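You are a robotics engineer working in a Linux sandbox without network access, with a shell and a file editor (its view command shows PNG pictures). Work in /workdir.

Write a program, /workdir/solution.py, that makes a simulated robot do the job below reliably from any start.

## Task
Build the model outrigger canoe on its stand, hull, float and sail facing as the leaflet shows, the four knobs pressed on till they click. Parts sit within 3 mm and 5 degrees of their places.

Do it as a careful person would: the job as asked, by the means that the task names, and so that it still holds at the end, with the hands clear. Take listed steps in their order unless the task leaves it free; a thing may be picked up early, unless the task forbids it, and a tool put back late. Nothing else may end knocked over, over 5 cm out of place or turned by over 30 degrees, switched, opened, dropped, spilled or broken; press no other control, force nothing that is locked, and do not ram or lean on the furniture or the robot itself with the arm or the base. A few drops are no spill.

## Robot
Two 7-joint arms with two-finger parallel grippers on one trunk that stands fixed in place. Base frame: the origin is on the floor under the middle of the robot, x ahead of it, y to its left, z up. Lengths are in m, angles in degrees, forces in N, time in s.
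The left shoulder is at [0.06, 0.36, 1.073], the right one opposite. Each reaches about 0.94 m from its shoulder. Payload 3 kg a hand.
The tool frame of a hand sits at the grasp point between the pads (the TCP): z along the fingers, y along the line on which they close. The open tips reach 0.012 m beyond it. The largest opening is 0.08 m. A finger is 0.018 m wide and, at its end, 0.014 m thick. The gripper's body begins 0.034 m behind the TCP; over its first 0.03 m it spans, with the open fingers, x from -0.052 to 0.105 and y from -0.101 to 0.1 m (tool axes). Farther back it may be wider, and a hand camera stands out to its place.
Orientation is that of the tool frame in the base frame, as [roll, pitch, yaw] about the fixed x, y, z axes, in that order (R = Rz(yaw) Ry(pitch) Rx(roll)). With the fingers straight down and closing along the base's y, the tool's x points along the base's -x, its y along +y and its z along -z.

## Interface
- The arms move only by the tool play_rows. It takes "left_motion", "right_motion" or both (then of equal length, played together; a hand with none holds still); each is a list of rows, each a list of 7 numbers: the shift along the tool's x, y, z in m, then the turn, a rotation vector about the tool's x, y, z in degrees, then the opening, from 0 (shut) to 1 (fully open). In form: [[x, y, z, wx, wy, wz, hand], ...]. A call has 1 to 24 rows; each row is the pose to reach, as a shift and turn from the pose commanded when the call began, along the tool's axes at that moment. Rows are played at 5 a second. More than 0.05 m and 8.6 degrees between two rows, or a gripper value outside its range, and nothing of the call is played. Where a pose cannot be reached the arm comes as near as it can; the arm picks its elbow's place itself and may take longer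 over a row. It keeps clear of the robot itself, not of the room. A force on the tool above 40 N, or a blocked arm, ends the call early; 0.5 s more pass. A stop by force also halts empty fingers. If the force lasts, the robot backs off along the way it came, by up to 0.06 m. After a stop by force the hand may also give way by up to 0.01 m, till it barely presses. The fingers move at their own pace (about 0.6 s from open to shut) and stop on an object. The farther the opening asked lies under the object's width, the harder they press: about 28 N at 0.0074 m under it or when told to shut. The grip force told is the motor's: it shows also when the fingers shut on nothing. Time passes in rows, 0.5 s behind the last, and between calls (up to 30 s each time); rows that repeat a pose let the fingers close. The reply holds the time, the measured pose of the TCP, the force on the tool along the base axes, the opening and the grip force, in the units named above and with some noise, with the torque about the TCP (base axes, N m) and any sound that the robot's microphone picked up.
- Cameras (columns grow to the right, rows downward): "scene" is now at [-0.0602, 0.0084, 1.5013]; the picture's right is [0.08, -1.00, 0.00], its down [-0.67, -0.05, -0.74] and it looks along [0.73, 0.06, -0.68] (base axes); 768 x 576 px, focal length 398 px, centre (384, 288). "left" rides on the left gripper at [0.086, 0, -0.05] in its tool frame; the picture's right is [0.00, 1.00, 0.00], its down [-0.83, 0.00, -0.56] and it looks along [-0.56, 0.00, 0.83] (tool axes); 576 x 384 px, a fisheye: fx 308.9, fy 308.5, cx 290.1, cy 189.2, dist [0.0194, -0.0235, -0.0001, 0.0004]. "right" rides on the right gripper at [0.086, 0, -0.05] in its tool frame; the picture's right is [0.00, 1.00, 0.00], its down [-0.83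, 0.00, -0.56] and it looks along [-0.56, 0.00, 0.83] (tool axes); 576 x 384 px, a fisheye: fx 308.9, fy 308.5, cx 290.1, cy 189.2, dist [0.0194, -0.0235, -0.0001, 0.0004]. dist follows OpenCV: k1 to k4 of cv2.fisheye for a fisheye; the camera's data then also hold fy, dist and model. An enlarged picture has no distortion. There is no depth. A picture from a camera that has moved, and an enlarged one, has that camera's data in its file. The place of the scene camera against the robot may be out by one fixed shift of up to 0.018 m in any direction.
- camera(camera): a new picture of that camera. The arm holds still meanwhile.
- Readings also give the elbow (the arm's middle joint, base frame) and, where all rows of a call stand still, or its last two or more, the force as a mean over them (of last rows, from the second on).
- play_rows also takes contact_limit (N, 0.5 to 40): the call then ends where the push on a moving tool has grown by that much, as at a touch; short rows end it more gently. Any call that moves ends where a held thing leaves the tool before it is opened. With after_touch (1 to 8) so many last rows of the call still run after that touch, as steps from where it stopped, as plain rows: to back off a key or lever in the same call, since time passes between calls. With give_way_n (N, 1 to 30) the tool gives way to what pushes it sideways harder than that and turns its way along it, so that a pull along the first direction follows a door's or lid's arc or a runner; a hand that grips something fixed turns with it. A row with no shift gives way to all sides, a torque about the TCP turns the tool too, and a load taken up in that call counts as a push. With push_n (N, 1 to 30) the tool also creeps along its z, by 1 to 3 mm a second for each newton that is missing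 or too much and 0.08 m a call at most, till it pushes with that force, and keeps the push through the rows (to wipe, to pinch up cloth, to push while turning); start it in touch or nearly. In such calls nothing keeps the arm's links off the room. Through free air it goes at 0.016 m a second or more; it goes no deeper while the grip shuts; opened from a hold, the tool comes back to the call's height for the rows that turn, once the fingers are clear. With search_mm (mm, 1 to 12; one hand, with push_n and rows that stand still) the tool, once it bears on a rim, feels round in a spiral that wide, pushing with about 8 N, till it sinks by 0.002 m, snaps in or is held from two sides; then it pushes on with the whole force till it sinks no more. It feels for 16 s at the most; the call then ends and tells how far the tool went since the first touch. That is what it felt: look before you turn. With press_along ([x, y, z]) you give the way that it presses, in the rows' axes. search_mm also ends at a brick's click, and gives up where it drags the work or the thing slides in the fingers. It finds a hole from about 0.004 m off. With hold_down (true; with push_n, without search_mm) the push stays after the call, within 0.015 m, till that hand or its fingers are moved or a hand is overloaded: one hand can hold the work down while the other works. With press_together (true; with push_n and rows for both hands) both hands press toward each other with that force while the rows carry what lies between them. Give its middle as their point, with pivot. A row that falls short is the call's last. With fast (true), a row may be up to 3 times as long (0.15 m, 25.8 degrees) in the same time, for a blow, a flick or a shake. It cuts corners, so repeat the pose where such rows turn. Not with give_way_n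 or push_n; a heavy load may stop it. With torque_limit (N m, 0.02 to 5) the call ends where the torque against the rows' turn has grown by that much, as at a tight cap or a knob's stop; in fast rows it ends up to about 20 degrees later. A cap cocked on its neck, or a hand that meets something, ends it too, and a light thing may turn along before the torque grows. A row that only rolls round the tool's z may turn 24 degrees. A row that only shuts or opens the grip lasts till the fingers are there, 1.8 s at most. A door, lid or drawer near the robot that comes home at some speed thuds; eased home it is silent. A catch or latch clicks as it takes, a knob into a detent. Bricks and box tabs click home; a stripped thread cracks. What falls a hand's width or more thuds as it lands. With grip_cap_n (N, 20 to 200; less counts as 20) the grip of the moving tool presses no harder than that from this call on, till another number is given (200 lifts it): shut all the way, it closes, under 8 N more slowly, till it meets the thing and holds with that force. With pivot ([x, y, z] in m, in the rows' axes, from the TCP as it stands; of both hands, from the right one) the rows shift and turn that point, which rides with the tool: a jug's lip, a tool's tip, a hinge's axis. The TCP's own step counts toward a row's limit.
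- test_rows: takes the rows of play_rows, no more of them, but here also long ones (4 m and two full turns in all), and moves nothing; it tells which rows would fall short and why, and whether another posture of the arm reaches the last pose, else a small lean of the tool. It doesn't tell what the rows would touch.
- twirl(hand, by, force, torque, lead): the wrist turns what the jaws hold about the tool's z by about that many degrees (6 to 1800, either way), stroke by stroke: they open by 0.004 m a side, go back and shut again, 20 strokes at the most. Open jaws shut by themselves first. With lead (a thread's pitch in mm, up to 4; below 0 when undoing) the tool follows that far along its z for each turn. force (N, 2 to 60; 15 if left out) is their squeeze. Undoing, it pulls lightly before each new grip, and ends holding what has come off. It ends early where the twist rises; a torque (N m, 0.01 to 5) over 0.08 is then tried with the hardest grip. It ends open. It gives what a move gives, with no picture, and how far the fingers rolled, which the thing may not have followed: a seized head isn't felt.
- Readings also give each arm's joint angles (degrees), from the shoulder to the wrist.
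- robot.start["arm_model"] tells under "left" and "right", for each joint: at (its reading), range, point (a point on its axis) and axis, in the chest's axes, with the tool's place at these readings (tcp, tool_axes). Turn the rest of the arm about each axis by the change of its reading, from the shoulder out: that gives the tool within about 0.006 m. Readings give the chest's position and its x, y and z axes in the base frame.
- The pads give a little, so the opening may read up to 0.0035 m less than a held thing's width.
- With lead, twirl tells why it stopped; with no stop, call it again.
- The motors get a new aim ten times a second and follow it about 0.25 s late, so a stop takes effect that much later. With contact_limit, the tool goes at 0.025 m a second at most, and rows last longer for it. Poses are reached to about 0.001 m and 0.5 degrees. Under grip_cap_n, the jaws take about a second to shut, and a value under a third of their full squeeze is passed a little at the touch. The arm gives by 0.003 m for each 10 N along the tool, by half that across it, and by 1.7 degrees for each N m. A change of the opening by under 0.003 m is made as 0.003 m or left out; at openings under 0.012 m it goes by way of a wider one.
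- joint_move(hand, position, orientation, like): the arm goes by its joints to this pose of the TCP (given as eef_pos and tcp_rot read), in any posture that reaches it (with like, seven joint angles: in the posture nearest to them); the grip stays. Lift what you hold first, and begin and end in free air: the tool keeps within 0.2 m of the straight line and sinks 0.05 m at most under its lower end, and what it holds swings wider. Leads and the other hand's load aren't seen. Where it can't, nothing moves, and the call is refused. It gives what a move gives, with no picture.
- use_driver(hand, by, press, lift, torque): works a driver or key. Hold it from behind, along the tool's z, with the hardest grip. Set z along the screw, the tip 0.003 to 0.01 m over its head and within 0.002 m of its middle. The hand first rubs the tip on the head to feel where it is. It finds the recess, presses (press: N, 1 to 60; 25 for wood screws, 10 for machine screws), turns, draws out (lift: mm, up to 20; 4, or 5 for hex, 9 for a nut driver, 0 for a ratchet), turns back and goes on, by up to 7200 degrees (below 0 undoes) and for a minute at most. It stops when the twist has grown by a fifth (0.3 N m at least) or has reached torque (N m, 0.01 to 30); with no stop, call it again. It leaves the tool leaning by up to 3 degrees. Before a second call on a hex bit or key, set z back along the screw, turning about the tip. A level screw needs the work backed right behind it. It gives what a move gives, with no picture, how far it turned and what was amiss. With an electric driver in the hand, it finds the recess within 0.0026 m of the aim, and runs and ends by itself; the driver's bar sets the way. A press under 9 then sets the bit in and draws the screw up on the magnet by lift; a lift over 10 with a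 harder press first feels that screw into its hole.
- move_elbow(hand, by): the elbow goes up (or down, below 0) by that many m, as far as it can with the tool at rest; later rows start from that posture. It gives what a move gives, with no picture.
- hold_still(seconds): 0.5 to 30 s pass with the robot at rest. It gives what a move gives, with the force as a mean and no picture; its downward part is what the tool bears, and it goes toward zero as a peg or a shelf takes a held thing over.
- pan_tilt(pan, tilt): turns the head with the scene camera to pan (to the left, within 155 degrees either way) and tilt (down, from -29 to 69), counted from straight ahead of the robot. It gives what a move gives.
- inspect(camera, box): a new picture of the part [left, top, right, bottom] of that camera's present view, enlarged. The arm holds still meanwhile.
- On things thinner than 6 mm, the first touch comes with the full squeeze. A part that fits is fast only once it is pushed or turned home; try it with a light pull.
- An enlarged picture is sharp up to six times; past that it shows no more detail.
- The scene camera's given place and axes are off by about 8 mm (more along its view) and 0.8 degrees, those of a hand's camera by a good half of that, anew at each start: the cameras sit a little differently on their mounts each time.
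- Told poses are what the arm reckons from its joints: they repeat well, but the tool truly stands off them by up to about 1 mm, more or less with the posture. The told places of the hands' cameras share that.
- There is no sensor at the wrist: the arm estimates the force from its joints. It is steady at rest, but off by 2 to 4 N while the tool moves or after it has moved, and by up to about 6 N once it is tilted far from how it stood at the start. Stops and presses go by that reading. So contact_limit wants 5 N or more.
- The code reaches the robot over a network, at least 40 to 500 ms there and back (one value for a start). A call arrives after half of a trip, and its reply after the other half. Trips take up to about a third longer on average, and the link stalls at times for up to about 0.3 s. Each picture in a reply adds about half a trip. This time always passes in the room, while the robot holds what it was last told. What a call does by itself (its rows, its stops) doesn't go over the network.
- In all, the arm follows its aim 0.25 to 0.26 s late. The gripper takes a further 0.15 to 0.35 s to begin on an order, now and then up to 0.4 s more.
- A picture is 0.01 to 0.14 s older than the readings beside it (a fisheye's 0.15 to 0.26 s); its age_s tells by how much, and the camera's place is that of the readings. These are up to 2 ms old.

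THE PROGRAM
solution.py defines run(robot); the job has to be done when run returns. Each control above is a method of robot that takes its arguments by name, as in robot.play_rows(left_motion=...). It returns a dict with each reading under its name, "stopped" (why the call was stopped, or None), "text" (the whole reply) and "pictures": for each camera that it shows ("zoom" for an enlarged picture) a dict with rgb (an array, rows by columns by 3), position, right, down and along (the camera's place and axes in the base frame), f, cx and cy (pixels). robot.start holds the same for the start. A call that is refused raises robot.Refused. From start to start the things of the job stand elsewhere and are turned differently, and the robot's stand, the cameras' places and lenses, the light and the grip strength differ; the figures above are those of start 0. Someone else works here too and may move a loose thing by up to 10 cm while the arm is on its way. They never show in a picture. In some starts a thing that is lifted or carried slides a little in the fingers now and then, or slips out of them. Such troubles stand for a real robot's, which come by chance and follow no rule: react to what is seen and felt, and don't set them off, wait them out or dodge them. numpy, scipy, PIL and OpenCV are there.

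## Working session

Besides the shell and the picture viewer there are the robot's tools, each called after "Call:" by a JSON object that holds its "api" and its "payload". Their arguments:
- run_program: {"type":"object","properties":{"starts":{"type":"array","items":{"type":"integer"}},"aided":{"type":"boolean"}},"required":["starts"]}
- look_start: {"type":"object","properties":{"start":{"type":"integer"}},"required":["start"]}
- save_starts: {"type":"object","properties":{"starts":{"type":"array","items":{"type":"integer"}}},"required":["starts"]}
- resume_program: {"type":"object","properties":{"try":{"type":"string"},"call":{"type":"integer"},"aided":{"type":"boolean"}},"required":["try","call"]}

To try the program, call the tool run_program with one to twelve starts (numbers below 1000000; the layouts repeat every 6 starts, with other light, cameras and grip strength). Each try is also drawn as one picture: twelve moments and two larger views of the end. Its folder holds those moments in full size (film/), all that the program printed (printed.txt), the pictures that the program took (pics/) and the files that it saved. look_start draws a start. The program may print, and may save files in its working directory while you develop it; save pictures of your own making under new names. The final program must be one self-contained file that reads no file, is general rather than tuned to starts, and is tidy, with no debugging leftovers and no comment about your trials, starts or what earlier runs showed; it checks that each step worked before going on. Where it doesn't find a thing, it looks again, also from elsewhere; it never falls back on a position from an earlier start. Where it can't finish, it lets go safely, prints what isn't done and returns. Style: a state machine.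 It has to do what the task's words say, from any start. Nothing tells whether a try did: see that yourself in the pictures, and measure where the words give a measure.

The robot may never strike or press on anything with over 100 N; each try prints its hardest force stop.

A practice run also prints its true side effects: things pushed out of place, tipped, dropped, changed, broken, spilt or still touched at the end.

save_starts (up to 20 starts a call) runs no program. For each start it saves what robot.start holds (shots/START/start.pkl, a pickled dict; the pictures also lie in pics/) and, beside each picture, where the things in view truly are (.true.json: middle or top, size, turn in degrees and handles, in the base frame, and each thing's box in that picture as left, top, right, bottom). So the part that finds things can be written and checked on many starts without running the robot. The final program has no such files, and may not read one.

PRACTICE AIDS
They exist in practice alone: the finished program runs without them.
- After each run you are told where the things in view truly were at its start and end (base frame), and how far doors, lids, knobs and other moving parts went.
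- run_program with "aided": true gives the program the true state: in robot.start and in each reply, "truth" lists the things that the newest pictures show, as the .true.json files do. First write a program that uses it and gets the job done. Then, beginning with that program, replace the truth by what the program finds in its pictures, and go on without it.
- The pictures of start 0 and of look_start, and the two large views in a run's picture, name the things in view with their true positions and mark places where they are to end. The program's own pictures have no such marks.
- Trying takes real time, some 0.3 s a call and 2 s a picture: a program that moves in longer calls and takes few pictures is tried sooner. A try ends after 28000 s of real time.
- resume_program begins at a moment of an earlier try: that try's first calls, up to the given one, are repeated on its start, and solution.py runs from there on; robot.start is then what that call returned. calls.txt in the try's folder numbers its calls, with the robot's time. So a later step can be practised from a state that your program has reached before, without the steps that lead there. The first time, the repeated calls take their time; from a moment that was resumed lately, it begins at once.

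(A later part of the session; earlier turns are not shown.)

```bash
cd /workdir; wc -l src/*; cat src/10_geometry.py src/20_shapes.py src/30_parts.py
```

```text
   83 src/10_geometry.py
  139 src/20_shapes.py
  159 src/30_parts.py
  316 src/40_fit.py
  236 src/50_arms.py
  284 src/60_room.py
   81 src/70_sight.py
  451 src/80_job.py
 1749 total
import itertools
from dataclasses import dataclass, field
from functools import cached_property

import cv2
import numpy as np
from scipy.spatial import ConvexHull, cKDTree
from scipy.spatial.transform import Rotation

MM = 0.001
DEG = np.pi / 180
UP = np.array([0.0, 0.0, 1.0])


# ---------------------------------------------------------------- geometry

def turn(axis, degrees):
    """Rotation matrix about the axis 'x', 'y' or 'z'."""
    return Rotation.from_euler(axis, degrees, degrees=True).as_matrix()


def frame(position=(0, 0, 0), rotation=np.eye(3)):
    pose = np.eye(4)
    pose[:3, :3], pose[:3, 3] = rotation, position
    return pose


def flat(x, y, z, yaw=0.0):
    return frame((x, y, z), turn('z', yaw))


def inverse(pose):
    return frame(-pose[:3, :3].T @ pose[:3, 3], pose[:3, :3].T)


def carry(pose, points):
    return np.asarray(points) @ pose[:3, :3].T + pose[:3, 3]


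def shifted(pose, shift):
    return frame(pose[:3, 3] + shift, pose[:3, :3])


def raised(pose, height):
    return shifted(pose, UP * height)


def rotvec(rotation):
    return Rotation.from_matrix(rotation).as_rotvec()


def nudged(pose, step):
    """The pose shifted by step[:3] and turned about its own origin by step[3:]."""
    return frame(pose[:3, 3] + step[:3], Rotation.from_rotvec(step[3:]).as_matrix() @ pose[:3, :3])


def difference(pose, origin):
    """The step that nudges origin onto pose."""
    return np.r_[pose[:3, 3] - origin[:3, 3], rotvec(pose[:3, :3] @ origin[:3, :3].T)]


def apart(a, b):
    """Distance and angle (degrees) between two poses."""
    step = difference(a, b)
    return np.linalg.norm(step[:3]), np.linalg.norm(step[3:]) / DEG


def between(a, b, share):
    return nudged(a, difference(b, a) * share)


def yaw_of(pose):
    return np.arctan2(pose[1, 0], pose[0, 0]) / DEG


def lean_of(pose):
    return np.arccos(np.clip(pose[2, 2], -1, 1)) / DEG


def unit(vectors):
    return vectors / (np.linalg.norm(vectors, axis=-1, keepdims=True) + 1e-12)


# ------------------------------------------------------------------ shapes

class Shape:
    """A rigid shape made of lofted solids and rims of holes. It is described in mm."""

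    def __init__(self):
        self.blocks, self.quads, self.lines = [], [], []

    def loft(self, rings, colour, convex=True, crease=32, drawn=True):
        rings = np.array(rings, float) * MM
        ahead = np.roll(rings, -1, 1)
        centres = rings.mean(1, keepdims=True)
        sides = unit(np.cross(ahead[1:] - rings[:-1], rings[1:] - ahead[:-1]))
        outward = (rings + ahead) / 2 - centres
        sides *= np.sign(np.sum(sides * (outward[1:] + outward[:-1])))
        caps = []
        for end, inner in ((0, 1), (-1, -2)):
            normal = unit(np.cross(rings[end] - centres[end], ahead[end] - centres[end]).sum(0))
            normal *= np.sign(normal @ (centres[end] - centres[inner])[0])
            caps.append(np.broadcast_to(normal, (1, *rings.shape[1:])))
            self.quads += [(a, b, centres[end, 0], centres[end, 0]) for a, b in zip(rings[end], ahead[end])]
        self.quads += zip(*(c.reshape(-1, 3) for c in (rings[:-1], ahead[:-1], ahead[1:], rings[1:])))
        faces = np.concatenate([caps[0], sides, caps[1]])
        solid = len(self.blocks)
        if drawn:
            self._add_lines(rings, ahead, faces[:-1], faces[1:], crease, solid)
            self._add_lines(rings[:-1], rings[1:], sides, np.roll(sides, 1, 1), crease, solid)
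        pieces = [rings] if convex else [rings[i:i + 2] for i in range(len(rings) - 1)]
        self.blocks += [(piece.reshape(-1, 3), colour, solid) for piece in pieces]
        return solid

    def _add_lines(self, start, end, left, right, crease, solid):
        start, end, left, right = (a.reshape(-1, 3) for a in (start, end, left, right))
        sharp = np.sum(left * right, 1) <= np.cos(crease * DEG)
        self.lines.append(np.c_[start, end, left, right, sharp, np.full(len(start), solid)])

    def prism(self, outline, low, high, colour, **options):
        return self.loft([[(x, y, z) for x, y in outline] for z in (low, high)], colour, **options)

    def box(self, x, y, z, colour, **options):
        return self.prism(rectangle(x, y), *z, colour, **options)

    def bevelled(self, x, y, z, bevel, colour):
        def ring(inset, height):
            (x0, x1), (y0, y1), cut = np.add(x, (inset, -inset)), np.add(y, (inset, -inset)), bevel - 0.6 * inset
            return at_height([(x0 + cut, y0), (x1 - cut, y0), (x1, y0 + cut), (x1, y1 - cut), (x1 - cut, y1),
                              (x0 + cut, y1), (x0, y1 - cut), (x0, y0 + cut)], height)

        rings = [ring(bevel, z[0]), ring(0, z[0] + bevel), ring(0, z[1] - bevel), ring(bevel, z[1])]
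        return self.loft(rings, colour, crease=80)

    def lathe(self, x, y, profile, colour, sides=20, **options):
        return self.loft([[(a, b, z) for a, b in circle(x, y, r, sides)] for z, r in profile], colour, **options)

    def rim(self, ring, normal, solid):
        """The outline of a hole in a flat face."""
        ring = np.array(ring, float) * MM
        normals = np.broadcast_to(np.array(normal, float), ring.shape)
        self._add_lines(ring, np.roll(ring, -1, 0), normals, normals, 0, solid)

    def wire(self, start, end):
        """A bare edge that shows from every side."""
        self._add_lines(np.array(start) * MM, np.array(end) * MM, UP, -UP, 0, -2)

    def finish(self):
        pieces = []
        for line in itertools.chain(*self.lines):
            ends = np.linspace(line[0:3], line[3:6], 2 + int(np.linalg.norm(line[3:6] - line[0:3]) / (50 * MM)))
            pieces += [np.r_[start, end, line[6:]] for start, end in zip(ends, ends[1:])]
        self.lines = np.reshape(pieces, (-1, 14))
        self.corners = np.concatenate([block[0] for block in self.blocks])
        self.low, self.high = self.corners.min(0), self.corners.max(0)
        self.middle = (self.low + self.high) / 2
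        self.radius = np.linalg.norm(self.corners - self.middle, axis=1).max()
        self.planes = [np.unique(ConvexHull(block[0]).equations.round(5), axis=0) for block in self.blocks]
        return self

    @cached_property
    def cloud(self):
        """Points all over the surface, a few mm apart."""
        pitch, points = max(3 * MM, self.radius / 35), []
        for a, b, c, d in self.quads:
            u = np.linspace(0, 1, 2 + int(np.linalg.norm(b - a) / pitch))[:, None, None]
            v = np.linspace(0, 1, 2 + int(np.linalg.norm(d - a) / pitch))[None, :, None]
            points.append(((a + u * (b - a)) * (1 - v) + (d + u * (c - d)) * v).reshape(-1, 3))
        points = np.concatenate(points)
        return points[np.unique(np.round(points / (0.6 * pitch)), axis=0, return_index=True)[1]]

    @cached_property
    def paint(self):
        """Points spread through the shape, by colour, with the colour's share of a match."""
        random, groups = np.random.default_rng(0), {}
        for (corners, colour, _), planes in zip(self.blocks, self.planes):
            points = random.uniform(corners.min(0), corners.max(0), (3000, 3))
            points = points[np.all(points @ planes[:, :3].T + planes[:, 3] < 0, 1)]
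            groups.setdefault(colour, []).append((points, np.full(len(points), ConvexHull(corners).area / len(points))))
        paint = []
        for colour, parts in groups.items():
            points, area = (np.concatenate(part) for part in zip(*parts))
            share = 0.15 if paint else 1.15 - 0.15 * len(groups)
            paint.append((colour, random.choice(points, int(110 * share), p=area / area.sum())))
        return paint

    def hides(self, eye, points, solids):
        """Which points lie behind this shape. A point isn't hidden by the solid that it belongs to."""
        rays = points - eye
        reach = 1 - 0.3 * MM / np.linalg.norm(rays, axis=1)
        hidden = np.zeros(len(points), bool)
        for (corners, _, solid), planes in zip(self.blocks, self.planes):
            centre = corners.mean(0) - eye
            size = np.linalg.norm(corners - eye - centre, axis=1).max()
            near = np.linalg.norm(np.cross(unit(rays), centre), axis=1) < size
            index = np.flatnonzero(near & ~hidden & (solids != solid))
            rate = rays[index] @ planes[:, :3].T
            rate[np.abs(rate) < 1e-12] = 1e-12
            crossing = -(planes[:, :3] @ eye + planes[:, 3] + 0.03 * MM) / rate
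            enter = np.where(rate < 0, crossing, 0).max(1, initial=0)
            leave = np.where(rate > 0, crossing, 1).min(1, initial=1)
            hidden[index] = enter < np.minimum(leave, reach[index])
        return hidden


def rectangle(x, y):
    return [(x[0], y[0]), (x[1], y[0]), (x[1], y[1]), (x[0], y[1])]


def circle(x, y, radius, sides=20):
    angles = np.arange(sides) * 2 * np.pi / sides
    return list(zip(x + radius * np.cos(angles), y + radius * np.sin(angles)))


def at_height(outline, z):
    return [(x, y, z) for x, y in outline]


def span(size, middle=0.0):
    return middle - size / 2, middle + size / 2


# ------------------------------------------------- the kit and the gripper (mm)

DECK, PIN_X, PEG_X, SEAT_X, STEP_X = 46, 58, 122, 85, 24
PLATE, HULL_Y, FLOAT_Y = 16, 45.4, -50.5


def stand_shape():
    shape = Shape()
    shape.loft([at_height(rectangle(span(260 - bevel), span(160 - bevel)), z)
                for z, bevel in ((0, 0), (PLATE - 1.5, 0), (PLATE, 3.2))], 'grey', crease=50)
    for y, inner, outer in ((45.8, (103.2, 24.1), (112, 34.5)), (-50.2, (83, 21.7), (92, 32.7))):
        cradle = shape.box(span(outer[0]), span(outer[1], y), (PLATE, 21.8), 'grey')
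        shape.rim(at_height(rectangle(span(inner[0]), span(inner[1], y)), 21.8), UP, cradle)
    return shape.finish()


def add_pin(shape, x):
    shape.lathe(x, 0, [(DECK, 3.05), (62, 3.05), (64, 1.75)], 'tan', crease=50)


def hull_shape():
    shape, deck = Shape(), 45.5
    stations = [(100, 24.2, 7), (125, 22, 9.6), (145, 17.45, 13.6), (165, 11.6, 21.9), (185, 4.2, 35.4)]
    stations = [(-x, width, bottom) for x, width, bottom in stations[::-1]] + stations
    angles = np.linspace(0, np.pi, 13)
    section = list(zip(np.sign(np.cos(angles)) * np.abs(np.cos(angles)) ** 0.62, np.abs(np.sin(angles)) ** 0.62))
    body = shape.loft([[(x, width * a, deck - (deck - bottom) * b) for a, b in section]
                       for x, width, bottom in stations], 'brown', crease=45)
    for x in ((-94.5, -75.7), (75.7, 94.5), (-50.5, 8), (40, 50.5)):
        shape.rim(at_height(rectangle(x, span(31.8)), deck), UP, body)
    shape.rim(at_height(rectangle(span(10.8, STEP_X), span(10.8)), deck), UP, body)
    shape.box((8, 40), span(31.8), (40, deck - 0.2), 'red', drawn=False)
    shape.box(span(99.7), span(21.4), (0, PLATE), 'brown')
    for side in (-1, 1):
        shape.box(span(20, side * 122.2), span(8), (deck, 56.4), 'tan')
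        add_pin(shape, side * PIN_X)
    return shape.finish()


def float_shape():
    shape = Shape()
    stations = [(-125.3, 3.4, 21.8), (-109.2, 7.9, 20.3), (-89.2, 11.3, 19), (-70, 12.1, 18.9), (70, 12.1, 18.9),
                (88.7, 11.4, 20.8), (107.9, 8.1, 27.8), (125.3, 3.5, 38.6)]
    rings = np.array([[(x, y, z + rise) for y, rise in circle(0, 0, radius, 12)] for x, radius, z in stations])
    body = shape.loft(rings, 'tan', convex=False, crease=50)
    shape.blocks[-2:] = [(corners, 'red', solid) for corners, _, solid in shape.blocks[-2:]]
    shape.rim(rings[5], unit(rings[5] + np.roll(rings[5], -1, 0) - 2 * rings[5].mean(0)), body)
    shape.box(span(79.8), span(19.4), (0, PLATE), 'tan')
    for side in (-1, 1):
        post = circle(side * PIN_X, 0, 6)
        shape.loft([[(x, y, 31 - y * y / 22) for x, y in post], at_height(post, DECK)], 'tan')
        add_pin(shape, side * PIN_X)
    return shape.finish()


def cover_shape():
    shape = Shape()
    side = [(-48, 20.9), (-36, 20.55), (-15, 18), (10, 12.35), (34.2, 5)]
    plate = shape.prism(side + [(x, -y) for x, y in side[::-1]], 0, 11.4, 'yellow')
    slot = rectangle(span(21.2, -26), span(9))
    shape.rim(at_height(slot, 11.4), UP, plate)
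    mirrored = [(x, -y) for x, y in side]
    walls = [side[:3] + slot[2:], mirrored[:3] + slot[:2], [side[0], mirrored[0], slot[0], slot[3]],
             side[2:] + mirrored[2:]]
    shape.blocks = [(np.array(at_height(wall, 0) + at_height(wall, 11.4)) * MM, 'yellow', plate) for wall in walls]
    prow = [((13.1, 11.4), (33.9, 1.9)), ((28.5, 21.5), (44.85, 20)), ((35.65, 40.8), (48.3, 39.7)),
            ((42.7, 46.1), (42.8, 46))]
    shape.loft([[(a[0], -3.9, a[1]), (b[0], -3.9, b[1]), (b[0], 3.9, b[1]), (a[0], 3.9, a[1])] for a, b in prow],
               'yellow', convex=False)
    return shape.finish()


def seat_shape():
    shape = Shape()
    plate = shape.bevelled(span(22.3), span(47.8), (10.6, 18.3), 0.6, 'teal')
    shape.rim(at_height(rectangle(span(21.7), span(47.2)), 18), UP, plate)
    shape.bevelled(span(18), span(30.5), (0, 11.2), 0.6, 'teal')
    return shape.finish()


def boom_shape():
    shape = Shape()
    bar = shape.box(span(145.1), span(13.9), (0.1, 9.7), 'brown')
    for x in (-47.9, 47.9):
        shape.rim(at_height(circle(x, 0, 3.75), 9.7), UP, bar)
        shape.rim(at_height(circle(x, 0, 3.75), 0.1), -UP, bar)
    return shape.finish()


def knob_shape():
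    shape = Shape()
    body = shape.lathe(0, 0, [(0, 8), (11.7, 8), (14.85, 5.1)], 'red')
    shape.rim(at_height(circle(0, 0, 3.2), 0), -UP, body)
    return shape.finish()


def holder_shape():
    shape = Shape()
    shape.box(span(69.6), span(69.6), (0, 6.4), 'brown')
    block = shape.box(span(50), span(50), (6.4, 32), 'brown')
    shape.rim(at_height(rectangle(span(11.1), span(11.1)), 32), UP, block)
    return shape.finish()


def mast(length, crease):
    shape = Shape()
    shape.bevelled(span(9.9), span(9.9), (0, 25), 0.6, 'tan')
    shape.lathe(0, 0, [(25, 5.85), (length, 5.85)], 'tan', sides=16, crease=crease)
    return shape


def sail_shape():
    shape = mast(225, 32)
    ribs = [(-5.8, 56.5, 192), (-35.5, 69.2, 168.2), (-53.1, 77.1, 162.3), (-65.8, 89.3, 158), (-94.2, 116.5, 170),
            (-117.5, 161.5, 200.5), (-123.5, 200.5, 203.2)]
    shape.loft([[(x, -1.5, low), (x, 1.5, low), (x, 1.5, high), (x, -1.5, high)] for x, low, high in ribs],
               'tan', convex=False)
    return shape.finish()


def leaflet_shape():
    shape = Shape()
    shape.loft([[(x, -96, 0), (x, 96, 0), (x, 38, 265)] for x in (-210, 210)], 'grey')
    shape.box(span(420), (-112, -100), (0, 0.2), 'table', drawn=False)
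    return shape.finish()


SHAPES = dict(stand=stand_shape(), hull=hull_shape(), float=float_shape(), cover=cover_shape(), seat=seat_shape(),
              boom=boom_shape(), knob=knob_shape(), holder=holder_shape(), sail=sail_shape(), leaflet=leaflet_shape(),
              foot=mast(55, 100).finish())


CAMERA_MOUNT = frame((0.086, 0, -0.0486), turn('y', -34.3) @ turn('z', 90))
FINGER_EDGES = [((6.22, 1.5, 12.39), (7.6, 12, 11.57)), ((8.96, 1, -4.71), (9, 8.5, -4.85)),
                ((-8.96, 1, -4.71), (-9, 7.5, -4.85)), ((9.16, 9.51, 7.95), (9.52, 9.44, -6.1)),
                ((9.44, 14.28, 8.01), (9.63, 14.35, -6.09)), ((9.73, 16.67, -7.13), (11.12, 25.06, -21.78)),
                ((-8.7, 9.09, -7.32), (-9.46, 15.53, -18.63))]


def finger_edges(width):
    """The straight edges of the fingers that the hand's own camera sees, in the tool frame."""
    shape = Shape()
    shape.box(span(40), span(200), (-100, -60), 'grey', drawn=False)
    for side, ends in itertools.product((-1, 1), FINGER_EDGES):
        shape.wire(*((x, side * (y + width / MM / 2), z) for x, y, z in ends))
    return shape.finish()


def gripper_cover(width):
    """What the gripper hides from its own camera, with a small margin."""
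    shape, gap = Shape(), width / MM / 2
    for side in (-1, 1):
        for sections in (((11.5, 9.5, -0.5, 15), (-5, 10, -0.5, 16)), ((-5, 10.5, 7, 17), (-36, 14, 12, 36))):
            shape.loft([at_height(rectangle((-x, x), (side * (gap + near), side * (gap + far))), z)
                        for z, x, near, far in sections], 'grey', drawn=False)
    shape.box(span(45), span(204), (-100, -34), 'grey', drawn=False)
    return shape.finish()
```

```bash
cd /workdir; cat src/40_fit.py src/50_arms.py
```

```text
# ----------------------------------------------------- fitting shapes to edges

DIRECTIONS = 12

# A colour is a curve of (log red/green, log green/blue, width), counted from the tint of the table top.
COLOURS = dict(table=[(-0.16, -0.22, 0.06), (0.01, 0.01, 0.05)],
               grey=[(0.11, 0.07, 0.05), (0.25, 0.25, 0.08)],
               brown=[(0.22, 0.12, 0.06), (0.45, 0.3, 0.1), (0.65, 0.55, 0.14), (0.9, 1.1, 0.22)],
               tan=[(0.22, 0.28, 0.06), (0.4, 0.66, 0.09)],
               yellow=[(0.27, 0.55, 0.08), (0.36, 1.0, 0.11), (0.4, 2.5, 0.2)],
               red=[(0.4, 0.05, 0.06), (1.0, 0.17, 0.14), (2.0, 0.4, 0.3)],
               teal=[(-0.22, 0.1, 0.1), (-2.0, 0.1, 0.25)])


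class View:
    """An undistorted picture and the pose of its camera (x right, y down, z along)."""

    def __init__(self, picture, pose, covers=(), balance=0j):
        self.rgb, self.f, self.pose, self.covers = picture['rgb'], picture['f'], pose, list(covers)
        self.balance = balance
        self.centre = np.array([picture['cx'], picture['cy']]) - 0.5
        self.size = np.array(self.rgb.shape[1::-1])
        soft = np.sqrt(cv2.GaussianBlur(self.rgb.astype(np.float32), (0, 0), 0.9) + 4)
        self.features = soft @ np.array([[0.5, 1.2, 0.6], [0.5, -1.2, 0.6], [0.5, 0, -1.2]], np.float32)
        self._gradients = [cv2.Sobel(self.features, cv2.CV_32F, *axis) / 8 for axis in ((1, 0), (0, 1))]
        self.grain = 0.03 + 3 * np.median(np.linalg.norm(self._gradients[0][::4, ::4], axis=2))
        self._edges = {}

    def project(self, points):
        local = (points - self.pose[:3, 3]) @ self.pose[:3, :3]
        return self.centre + self.f * local[..., :2] / np.maximum(local[..., 2:], 1e-3)

    def scale(self, point):
        """Pixels per metre at this point."""
        return self.f / max((point - self.pose[:3, 3]) @ self.pose[:3, 2], 0.03)

    def onto_height(self, pixels, z):
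        local = (np.atleast_2d(pixels) - self.centre) / self.f
        rays = np.c_[local, np.ones(len(local))] @ self.pose[:3, :3].T
        return self.pose[:3, 3] + rays * (z - self.pose[2, 3]) / np.minimum(rays[:, 2:], -1e-3)

    def inside(self, pixels, margin=3):
        return np.all((pixels > margin) & (pixels < self.size - 1 - margin), -1)

    def at(self, pixels):
        """Row and column of the nearest pixels."""
        whole = np.clip(np.rint(pixels), 0, self.size - 1).astype(np.intp)
        return whole[..., 1], whole[..., 0]

    def hidden(self, points, scene, owner=None, solids=None):
        """Which points lie behind one of the (shape, pose) pairs; solids belong to the pair owner."""
        eye, none = self.pose[:3, 3], np.full(len(points), -1)
        hidden = np.zeros(len(points), bool)
        rays = unit(points - eye)
        for pair in scene + self.covers:
            shape, back = pair[0], inverse(pair[1])
            off_ray = np.linalg.norm(np.cross(rays, carry(pair[1], shape.middle) - eye), axis=1)
            index = np.flatnonzero((off_ray < shape.radius) & ~hidden)
            if len(index):
                own = solids if pair is owner else none
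                hidden[index] = shape.hides(carry(back, eye), carry(back, points[index]), own[index])
        return hidden

    def silhouette(self, scene):
        mask = np.zeros(self.rgb.shape[:2], np.uint8)
        for shape, pose in scene:
            for corners, _, _ in shape.blocks:
                pixels = np.clip(self.project(carry(pose, corners)), -1e4, 1e4)
                cv2.fillConvexPoly(mask, cv2.convexHull(np.rint(pixels).astype(np.int32)), 1)
        return mask

    def tints(self):
        """Each pixel's tint as a complex number; a red that is burnt out counts a little more."""
        red, green, blue = np.log(cv2.GaussianBlur(self.rgb.astype(np.float32), (0, 0), 0.7) + 6).transpose(2, 0, 1)
        burnt = np.clip((red - np.log(235)) * 1.5, 0, 1) * np.clip((green - blue) * 4, 0, 1)
        return (red - green + burnt) + 1j * (green - blue)

    def tint_at(self, points):
        """The middle tint of those points that the view shows."""
        pixels = self.project(points)
        tints = self.tints()[self.at(pixels[self.inside(pixels)])]
        return np.median(tints.real) + 1j * np.median(tints.imag)

    @cached_property
    def colours(self):
        """A mask for each colour."""
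        tints, masks = self.tints() - np.complex64(self.balance), {}
        for name, curve in COLOURS.items():
            masks[name] = np.zeros(tints.shape, bool)
            for (x0, y0, width0), (x1, y1, width1) in zip(curve, curve[1:]):
                start, way = complex(x0, y0), complex(x1 - x0, y1 - y0)
                share = np.clip(((tints - start) / way).real, 0, 1)
                masks[name] |= np.abs(tints - start - share * way) < width0 + share * (width1 - width0)
        return masks

    def edges(self, blur):
        """Per direction across an edge: how near each pixel is to such an edge (0 to 1)."""
        if 0 not in self._edges:
            gx, gy = self._gradients
            xx, xy, yy = (np.einsum('ijk,ijk->ij', a, b) for a, b in ((gx, gx), (gx, gy), (gy, gy)))
            power, across = xx + yy, np.arctan2(2 * xy, xx - yy) / 2
            grid = np.indices(power.shape, np.float32)[::-1].transpose(1, 2, 0)
            step = np.dstack([np.cos(across), np.sin(across)])
            sides = [cv2.remap(power, grid + side * step, None, cv2.INTER_LINEAR) for side in (-1, 1)]
            clear = (power >= np.maximum(*sides)) * power / (power + np.float32(2 * self.grain) ** 2)
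            self._edges[0] = [clear * np.cos(across - np.float32(i * np.pi / DIRECTIONS)) ** 16
                              for i in range(DIRECTIONS)]
        if blur not in self._edges:
            self._edges[blur] = np.stack([np.tanh(cv2.GaussianBlur(layer, (0, 0), blur) * np.float32(3 * blur))
                                          for layer in self._edges[0]])
        return self._edges[blur]


class Outline:
    """Points on those edges of one shape that a view shows."""

    def __init__(self, view, shape, pose, scene, spacing=5):
        self.view, self.pose = view, pose
        lines = shape.lines
        eye = carry(inverse(pose), view.pose[:3, 3])
        toward = unit(eye - (lines[:, 0:3] + lines[:, 3:6]) / 2)
        left, right = (np.sum(lines[:, i:i + 3] * toward, 1) for i in (6, 9))
        shown = (left * right < 0) | ((lines[:, 12] > 0) & (np.maximum(left, right) > 0.1))
        ends = view.project(carry(pose, lines[:, :6].reshape(-1, 2, 3)))
        length = np.linalg.norm(ends[:, 1] - ends[:, 0], axis=1)
        counts = np.where(shown & (length > 0.7) & (length < 6000), np.maximum(1, length // spacing), 0).astype(int)
        line = np.repeat(np.arange(len(lines)), counts)
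        share = (np.arange(len(line)) - np.repeat(np.cumsum(counts) - counts, counts) + 0.5) / counts[line]
        local = lines[line, 0:3] + share[:, None] * (lines[line, 3:6] - lines[line, 0:3])
        points = carry(pose, local)
        keep = view.inside(view.project(points))
        own = (shape, pose)
        keep[keep] = ~view.hidden(points[keep], scene + [own], own, lines[line[keep], 13])
        self.line, self.share, self.local, self.points = line[keep], share[keep], local[keep], points[keep]
        self.weight = np.minimum(1, length / np.maximum(counts, 1) / spacing)[self.line]
        self.pixels = view.project(self.points)
        self.along = unit(ends[self.line, 1] - ends[self.line, 0])
        self.normal = self.along[:, ::-1] * [1, -1]

    def __len__(self):
        return len(self.line)

    def scores(self, pixels, blur):
        """How well each set of pixels, taken for these points, lies on edges of the right direction."""
        angle = np.arctan2(self.normal[:, 1], self.normal[:, 0])
        direction = np.rint(angle / np.pi * DIRECTIONS).astype(int) % DIRECTIONS
        return self.view.edges(blur)[(direction, *self.view.at(pixels))] @ self.weight / (self.weight.sum() + 1e-9)

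    def peaks(self, reach):
        """Per point and step across its edge: the offset of a contrast peak there, and how clear it is."""
        steps = np.arange(-reach - 2, reach + 2.25, 0.5)
        across = self.pixels[:, None] + steps[None, :, None] * self.normal[:, None]
        profile = 0
        for slide in (-2, 0, 2):
            grid = (across + slide * (self.along * self.weight[:, None])[:, None]).astype(np.float32)
            profile = profile + cv2.remap(self.view.features, grid, None, cv2.INTER_LINEAR,
                                          borderMode=cv2.BORDER_REPLICATE)
        contrast = np.linalg.norm(profile[:, 4:] - profile[:, :-4], axis=2) / 6
        before, here, after = contrast[:, :-2], contrast[:, 1:-1], contrast[:, 2:]
        peak = (here > before) & (here >= after)
        fine = 0.25 * (after - before) / np.maximum(2 * here - before - after, 1e-6)
        return steps[3:-3] + np.clip(fine, -0.25, 0.25), peak * here ** 2 / (here ** 2 + self.view.grain ** 2)

    def slopes(self):
        """How a nudge of the pose moves each point across its edge, in pixels."""
        view = self.view
        local = (self.points - view.pose[:3, 3]) @ view.pose[:3, :3]
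        depth = local[:, 2:]
        by_shift = np.c_[self.normal, -np.sum(self.normal * local[:, :2], 1, keepdims=True) / depth]
        by_shift = (view.f * by_shift / depth) @ view.pose[:3, :3].T
        return np.c_[by_shift, np.cross(self.points - self.pose[:3, 3], by_shift)]


@dataclass
class Fit:
    """Quality is the share of the outline that lies on edges; proof is that share of the points that fix the pose."""
    pose: np.ndarray
    quality: float = 0.0
    proof: float = 0.0
    points: float = 0.0
    colour: float = 0.0
    surprise: float = 0.0

    @property
    def merit(self):
        return 0.6 * self.quality + 0.4 * self.proof + 0.3 * self.colour - 0.005 * self.surprise


def spread_of(mm, degrees, axes=np.eye(3), lever=np.zeros(3)):
    """Covariance of a nudge, from deviations along and about the axes; the turn's centre lies at -lever."""
    mix = np.kron(np.eye(2), axes)
    mix[:3, 3:] = np.cross(axes.T, lever).T
    return mix @ np.diag(np.r_[np.ones(3) * mm * MM, np.ones(3) * degrees * DEG] ** 2) @ mix.T


def sift(view, shape, pose, spread, scene, count=3):
    """The few most promising poses within the spread, by ever finer random trials."""
    outline = Outline(view, shape, pose, scene, 4)
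    if len(outline) > 250:
        outline = Outline(view, shape, pose, scene, len(outline) / 50)
    if len(outline) < 6:
        return [pose]
    random, root = np.random.default_rng(0), np.linalg.cholesky(spread + 1e-14 * np.eye(6))
    stride = np.percentile(np.linalg.norm(outline.slopes() @ root, axis=1), 80)
    arms, kept = outline.points - pose[:3, 3], np.zeros((1, 6))
    for share, trials in ((1.2, 4000), (0.3, 250), (0.1, 120)):
        draws = (kept[:, None] + share * random.normal(size=(len(kept), trials, 6))).reshape(-1, 6)
        draws = np.r_[kept, draws]
        steps = draws @ root.T
        turned = arms @ Rotation.from_rotvec(steps[:, 3:]).as_matrix().transpose(0, 2, 1)
        blur = float(np.clip(2 ** np.rint(np.log2(share * stride / 5 + 1e-3)), 1, 8))
        scores = outline.scores(view.project(turned + (pose[:3, 3] + steps[:, :3])[:, None]), blur)
        scores = scores - 0.002 * np.sum(draws ** 2, 1)
        moves, best = steps @ outline.slopes().T, []
        while len(best) < (8 if share > 0.1 else count) and scores.max() > -1:
            best.append(scores.argmax())
            scores[np.abs(moves - moves[best[-1]]).mean(1) < 1.5 * blur] = -1
        kept = draws[best]
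    return [nudged(pose, step) for step in kept @ root.T]


def refine(sightings, pose, expected, spread, scene):
    """Least squares on the edges that (view, shape) pairs show of one pose, which is expected within the spread."""
    known = np.linalg.inv(spread)
    for widths in ((3.0, 2.5, 2.0, 1.6), (1.6, 1.3, 1.0, 1.0)):
        outlines = [Outline(view, shape, pose, scene) for view, shape in sightings]
        outlines = [outline for outline in outlines if len(outline)]
        if sum(map(len, outlines)) < 6:
            return Fit(expected)
        offsets, clear = (np.concatenate(part) for part in zip(*(outline.peaks(9) for outline in outlines)))
        slopes = np.concatenate([outline.slopes() for outline in outlines])
        weight = np.concatenate([outline.weight for outline in outlines])
        company = np.concatenate([np.bincount(outline.line)[outline.line] for outline in outlines])
        rounding = 0.12 * MM * np.linalg.norm(slopes[:, :3], axis=1)
        noise = 0.5 + (company + 3) * rounding ** 2
        off, step = difference(pose, expected), np.zeros(6)
        for width in widths:
            misses = (offsets - (slopes @ step)[:, None]) / np.hypot(width, 1.5 * rounding)[:, None]
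            pull = clear * np.exp(-0.5 * misses ** 2)
            total = pull.sum(1)
            trust = weight * total / (total + 0.15) / noise
            target = np.sum(pull * offsets, 1) / (total + 1e-9)
            step = np.linalg.solve(slopes.T @ (slopes * trust[:, None]) + known, slopes.T @ (trust * target) - known @ off)
        pose = nudged(pose, step)
    weighted = slopes * (weight / noise)[:, None]
    leverage = np.sum(slopes @ np.linalg.inv(slopes.T @ weighted + known) * weighted, 1)
    off, match = difference(pose, expected), pull.max(1)
    return Fit(pose, match @ weight / weight.sum(), match @ leverage / leverage.sum(), weight.sum(), 0, off @ known @ off)


def locate(view, shape, expected, spread, scene):
    """The best fit of a shape that is expected at a pose, within the spread."""
    fits = [refine([(view, shape)], pose, expected, spread, scene)
            for pose in [expected] + sift(view, shape, expected, spread, scene)]
    for fit in fits:
        fit.colour = colour_match(view, shape, fit.pose, scene)
    return max(fits, key=lambda fit: fit.merit)


def colour_votes(view, colour, blind):
    """Per pixel: for (1) or against (below 0) a thing of this colour; a pixel that is blind has no say."""
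    votes = np.where(view.colours[colour], 1, np.where(view.colours['table'], -1, -0.3)).astype(np.float32)
    votes[blind] = votes[[0, -1]] = votes[:, [0, -1]] = 0
    return votes


def colour_match(view, shape, pose, scene):
    """The mean vote on those parts of the shape that are in sight; less where few of them are."""
    votes = []
    for colour, points in shape.paint:
        points = carry(pose, points)
        pixels = view.project(points)
        seen = view.inside(pixels) & ~view.hidden(points, scene)
        votes += list(colour_votes(view, colour, [])[view.at(pixels[seen])])
    return float(np.sum(votes)) / max(len(votes), 35)


def spot(view, shape, rests, scene, allowed, count=3):
    """Rough poses for a shape that rests somewhere in the view. Its rests are poses at x = y = 0."""
    blind = cv2.dilate(view.silhouette(scene + view.covers), np.ones((3, 3))) > 0
    votes = [colour_votes(view, colour, blind) for colour, _ in shape.paint]
    seeds = np.argwhere(votes[0] > 0)[:, ::-1]
    if len(seeds) < 12:
        return []
    random, rests, body = np.random.default_rng(0), np.array(rests), shape.paint[0][1]

    def posed(rest, place):
        poses = rests[rest]
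        poses[:, :3] = Rotation.from_rotvec(place[:, 2:] * UP).as_matrix() @ poses[:, :3]
        poses[:, :2, 3] += place[:, :2]
        return poses

    trials = 8000 + 3000 * len(rests)
    rest, place = random.integers(len(rests), size=trials), random.uniform(-np.pi, np.pi, (trials, 1)) * UP
    poses = posed(rest, place)
    points = np.einsum('nij,nj->ni', poses[:, :3, :3], random.choice(body, trials)) + poses[:, :3, 3]
    place[:, :2] = (view.onto_height(random.choice(seeds, trials), points[:, 2:]) - points)[:, :2]
    for share in (0.12, 0.06, 0.03, 0):
        poses = posed(rest, place)
        usable = allowed(poses)
        rest, place, poses = rest[usable], place[usable], poses[usable]
        scores, best = np.zeros(len(poses)), []
        for (_, points), vote in zip(shape.paint, votes):
            pixels = view.project(points @ poses[:, :3, :3].transpose(0, 2, 1) + poses[:, None, :3, 3])
            scores += vote[view.at(pixels)].sum(1)
        marks = (body[:8] @ poses[:, :3, :3].transpose(0, 2, 1) + poses[:, None, :3, 3]).reshape(-1, 24)
        while len(best) < (24 if share else count) and scores.max(initial=0) > 0:
            best.append(scores.argmax())
            scores[np.abs(marks - marks[best[-1]]).mean(1) < 0.08 * shape.radius] = 0
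        if not share or not best:
            return list(poses[best])
        shake = random.normal(size=(len(best), 100, 3)) * [shape.radius, shape.radius, 2] * share
        shake[:, 0] = 0
        rest, place = np.repeat(rest[best], 100), (place[best, None] + shake).reshape(-1, 3)


# ---------------------------------------------------------------- the arms

FINGERS_DOWN = np.diag([-1.0, 1.0, -1.0])
FULL_OPENING = 0.08


class Trouble(Exception):
    """Something didn't go as planned; the state machine decides what follows."""


class Bumped(Trouble):
    pass


class Dropped(Trouble):
    pass


class Lost(Trouble):
    pass


def tool_pose(position, yaw=0.0, tilt=0.0):
    """Fingers down. At yaw 0 the camera is on the robot's side and looks ahead; a tilt lifts the camera."""
    return frame(position, turn('z', yaw) @ FINGERS_DOWN @ turn('y', tilt))


def heading(poses):
    """The turn of a tool about the vertical, in radians."""
    upright = poses[..., :3, :3] @ FINGERS_DOWN
    return np.arctan2(upright[..., 1, 0] - upright[..., 0, 1], upright[..., 0, 0] + upright[..., 1, 1])


class Arm:
    """Kinematics of one arm, for many postures at once."""

    def __init__(self, start, side):
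        model, chest = start['arm_model'][side], frame(start['chest position'], np.array(start['chest axes']).T)
        self.home, self.limits = np.radians(model['at']), np.radians(model['range'])
        self.limits[3, 0] = max(self.limits[3, 0], 28 * DEG)
        self.points, self.axes = carry(chest, model['point']), unit(np.array(model['axis']) @ chest[:3, :3].T)
        self.tool = chest @ frame(model['tcp'], Rotation.from_matrix(np.array(model['tool_axes']).T).as_matrix())

    def forward(self, joints):
        """Tool poses, and a point on each joint's axis with its direction."""
        poses, points, axes = np.tile(np.eye(4), (len(joints), 1, 1)), [], []
        for point, axis, angles in zip(self.points, self.axes, (joints - self.home).T):
            points.append(poses[:, :3, :3] @ point + poses[:, :3, 3])
            axes.append(poses[:, :3, :3] @ axis)
            poses[:, :3, :3] = poses[:, :3, :3] @ Rotation.from_rotvec(np.outer(angles, axis)).as_matrix()
            poses[:, :3, 3] = points[-1] - poses[:, :3, :3] @ point
        return poses @ self.tool, np.stack(points, 1), np.stack(axes, 1)

    def bearing(self, poses):
        reach = poses[..., :2, 3] - self.points[0, :2]
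        return np.arctan2(reach[..., 1], reach[..., 0])

    def twist(self, poses):
        """The turn of the tool against the arm's plane, within the range of the last joint."""
        offset = heading(self.tool) - self.bearing(self.tool)
        middle = offset + np.sign(self.axes[6, 2]) * (self.limits[6].mean() - self.home[6])
        return middle + (heading(poses) - self.bearing(poses) - middle + np.pi) % (2 * np.pi) - np.pi

    def solve(self, poses):
        """Joint angles with the elbow up, and whether they reach the poses with room to spare."""
        joints = np.tile([0, 0.3, 0, 1.7, 0, self.home[5], 0.0], (len(poses), 1))
        joints[:, 0] = self.bearing(poses) * np.sign(self.axes[0, 2])
        joints[:, 6] = self.home[6] + np.sign(self.axes[6, 2]) * (self.twist(poses) - self.twist(self.tool))
        for _ in range(25):
            reached, points, axes = self.forward(joints)
            error = np.c_[poses[:, :3, 3] - reached[:, :3, 3],
                          0.3 * rotvec(poses[:, :3, :3] @ reached[:, :3, :3].transpose(0, 2, 1))]
            slopes = np.concatenate([np.cross(axes, reached[:, None, :3, 3] - points), 0.3 * axes], 2)
            slopes[:, 2] = 0
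            step = slopes @ np.linalg.solve(slopes.transpose(0, 2, 1) @ slopes + 1e-4 * np.eye(6), error[..., None])
            step = step[..., 0] / np.maximum(1, np.abs(step).max(1) / 0.4)
            joints = np.clip(joints + step, self.limits[:, 0] + 4 * DEG, self.limits[:, 1] - 4 * DEG)
        return joints, np.linalg.norm(error, axis=1) < 0.3 * MM

    def balls(self, joints):
        """Centres of balls that stand for the forearm and the wrist."""
        tools, points, axes = self.forward(joints)
        elbow, wrist = points[:, 3], points[:, 5]
        balls = [elbow + share * (wrist - elbow) for share in (0.2, 0.4, 0.6, 0.8)]
        balls += [wrist + side * 0.06 * axes[:, 5] for side in (-1, 0, 1)]
        return np.stack(balls + [tools[:, :3, 3] - back * tools[:, :3, 2] for back in (0.16, 0.23)], 1)

    def line(self, start, end, stride=0.03):
        """Poses on the straight way to the end, turning the way round that the wrist allows."""
        yaws = [self.twist(pose) + self.bearing(pose) for pose in (start, end)]
        leans = [frame(pose[:3, 3], turn('z', -yaw / DEG) @ pose[:3, :3]) for pose, yaw in zip((start, end), yaws)]
        distance, angle = apart(*leans)
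        count = int(max(distance / stride, (angle + abs(yaws[1] - yaws[0]) / DEG) / 7.5)) + 1
        poses = []
        for share in np.arange(1, count + 1) / count:
            lean = between(*leans, share)
            poses.append(frame(lean[:3, 3], turn('z', np.interp(share, (0, 1), yaws) / DEG) @ lean[:3, :3]))
        return poses


class Hand:
    """One arm with its gripper and camera."""

    def __init__(self, robot, side, readings):
        self.robot, self.side, self.readings = robot, side, readings
        self.arm, self.mount = Arm(robot.start, side), CAMERA_MOUNT
        self.lens, self.balance = robot.start['pictures'][side], 0j
        self.opening, self.load = min(self.width, FULL_OPENING), None

    @property
    def pose(self):
        rotation = Rotation.from_euler('xyz', self.readings[self.side + '_tcp_rot'], degrees=True)
        return frame(self.readings[self.side + '_eef_pos'], rotation.as_matrix())

    @property
    def width(self):
        return self.readings[self.side + '_grip_width']

    @property
    def joints(self):
        return np.radians(self.readings[self.side + '_joint angles'])

    @property
    def force(self):
        return np.array(self.readings[self.side + '_ft_force'])

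    def call(self, name, **arguments):
        try:
            reply = getattr(self.robot, name)(**arguments)
        except self.robot.Refused as refusal:
            raise Trouble(f'{name} was refused: {refusal}')
        self.readings.update(reply)
        if self.load:
            self.load.thing.pose = self.pose @ self.load.in_tool
            if self.width < self.load.width - 5 * MM:
                raise Dropped(f'the {self.load.thing.kind} left the {self.side} hand')
        return reply

    def play(self, poses, **options):
        """One call of rows through the poses; it returns the reply."""
        back = inverse(self.pose)
        rows = [[*map(float, difference(back @ pose, np.eye(4)) * [1, 1, 1, 1 / DEG, 1 / DEG, 1 / DEG]),
                 float(self.opening / FULL_OPENING)] for pose in poses]
        return self.call('play_rows', **{self.side + '_motion': rows}, **options)

    def move(self, *waypoints, stride=0.03, roomy=False):
        """Go through the waypoints in free air."""
        poses = [self.pose]
        for waypoint in waypoints:
            if not np.allclose(waypoint, poses[-1]):
                poses += self.arm.line(poses[-1], waypoint, stride)
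        count = int(min(0.25 / stride, 20))
        for first in range(1, len(poses), count):
            rows = poses[first:first + count]
            lead_in = self.arm.line(self.pose, rows[0], stride + 2 * MM)[:-1][:2]
            stopped = self.play(lead_in + rows)['stopped']
            if stopped or apart(self.pose, rows[-1])[0] > 0.012:
                raise Bumped(f'the {self.side} arm was stopped: {stopped or "it fell short"}')
            if roomy and abs(self.joints[2]) > 15 * DEG:
                self.straighten()

    def straighten(self):
        """Long moves let the elbow stray sideways, toward the wall; this puts it back on top."""
        joints, reached = self.arm.solve(self.pose[None])
        if reached[0]:
            self.call('joint_move', hand=self.side, position=list(self.readings[self.side + '_eef_pos']),
                      orientation=list(self.readings[self.side + '_tcp_rot']), like=np.degrees(joints[0]).tolist())

    def sink(self, drop):
        """Go straight down by small rows; it returns by how much the tool falls short."""
        target = raised(self.pose, -drop)
        if self.play(self.arm.line(self.pose, target, 2 * MM))['stopped']:
            raise Bumped(f'the {self.side} hand met something hard')
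        return self.pose[2, 3] - target[2, 3]

    def hop(self, shift):
        """Shift by a little hop, for the arm is most exact at the end of a move straight down."""
        target = shifted(self.pose, shift)
        self.play([raised(target, rise * MM) for rise in (4, 6, 6, 4, 2, 0)])

    def press(self, limit):
        """Press down by steps till a click is heard or the force has reached the limit, then ease off.

        The arm bows outward under load, so each step also steers the fingertips back over the spot.
        """
        spot, rest, pushed, clicked = self.pose[:2, 3], self.force[2], np.zeros(3), False
        while not clicked and self.force[2] - min(rest, 0) < limit and pushed[2] > -0.035:
            step = np.r_[0.8 * (spot - self.pose[:2, 3]), -2 * MM]
            reply = self.play([shifted(self.pose, step)])
            pushed += step
            clicked = any(sound in reply['text'] for sound in ('snap', 'click'))
            if reply['stopped']:
                return clicked
        self.play([shifted(self.pose, -pushed * share) for share in (0.2, 0.4, 0.6, 0.8, 1)])
        return clicked

    def grip(self, opening):
        self.opening = float(np.clip(opening, 0, FULL_OPENING))
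        self.play([self.pose] * 2)

    def look(self, points, margin=0.08, detail=3):
        """An enlarged picture of the hand's camera that takes in the points, with at most so many pixels a mm."""
        local = carry(inverse(self.pose @ self.mount), points)
        slopes = np.clip(local[:, :2] / np.maximum(local[:, 2:], 0.01), (-1.0, -1.3), (1.0, 0.75))
        middle = np.clip((slopes.min(0) + slopes.max(0)) / 2, -0.6, 0.6)
        half = max(np.abs(slopes - middle).max() + margin, 0.16)
        ends = middle + [[-half, 0], [half, 0]]
        radius = np.linalg.norm(ends, axis=1, keepdims=True) + 1e-9
        (left, v0), (right, v1) = self.lens['f'] * ends * np.arctan(radius) / radius + (self.lens['cx'], self.lens['cy'])
        rows, columns = self.lens['rgb'].shape[:2]
        row = np.clip((v0 + v1) / 2, 10, rows - 10)
        box = [max(left, 0), row - 10, min(right, columns), row + 10]
        picture = self.call('inspect', camera=self.side, box=[int(round(edge)) for edge in box])['pictures']['zoom']
        shrink = min(1, detail / MM * max(np.median(local[:, 2]), 0.08) / picture['f'])
        size = np.rint(np.array(picture['rgb'].shape[1::-1]) * shrink).astype(int)
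        picture = dict({key: picture[key] * size[0] / picture['rgb'].shape[1] for key in ('f', 'cx', 'cy')},
                       rgb=cv2.resize(picture['rgb'], tuple(size), interpolation=cv2.INTER_AREA))
        return View(picture, self.pose @ self.mount, [(gripper_cover(self.width), self.pose)], self.balance)

    def calibrate(self):
        """Find how the camera sits on its mount, from the edges of the fingers at two openings."""
        sightings, spread = [], spread_of(4, 0.35, lever=-CAMERA_MOUNT[:3, 3])
        for opening in (FULL_OPENING, 0.02):
            self.grip(opening)
            shape = finger_edges(self.width)
            view = self.look(carry(self.pose, shape.lines[:, :3]), margin=0.15, detail=20)
            view.pose, view.covers = CAMERA_MOUNT, []
            sightings.append((view, shape))
        fits = [refine(sightings, locate(*sighting, np.eye(4), spread, []).pose, np.eye(4), spread, [])
                for sighting in sightings]
        fit = max(fits, key=lambda fit: fit.quality)
        if fit.quality < 0.65:
            raise Trouble(f'the {self.side} camera does not show the fingers clearly')
        self.mount = inverse(fit.pose) @ CAMERA_MOUNT
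```

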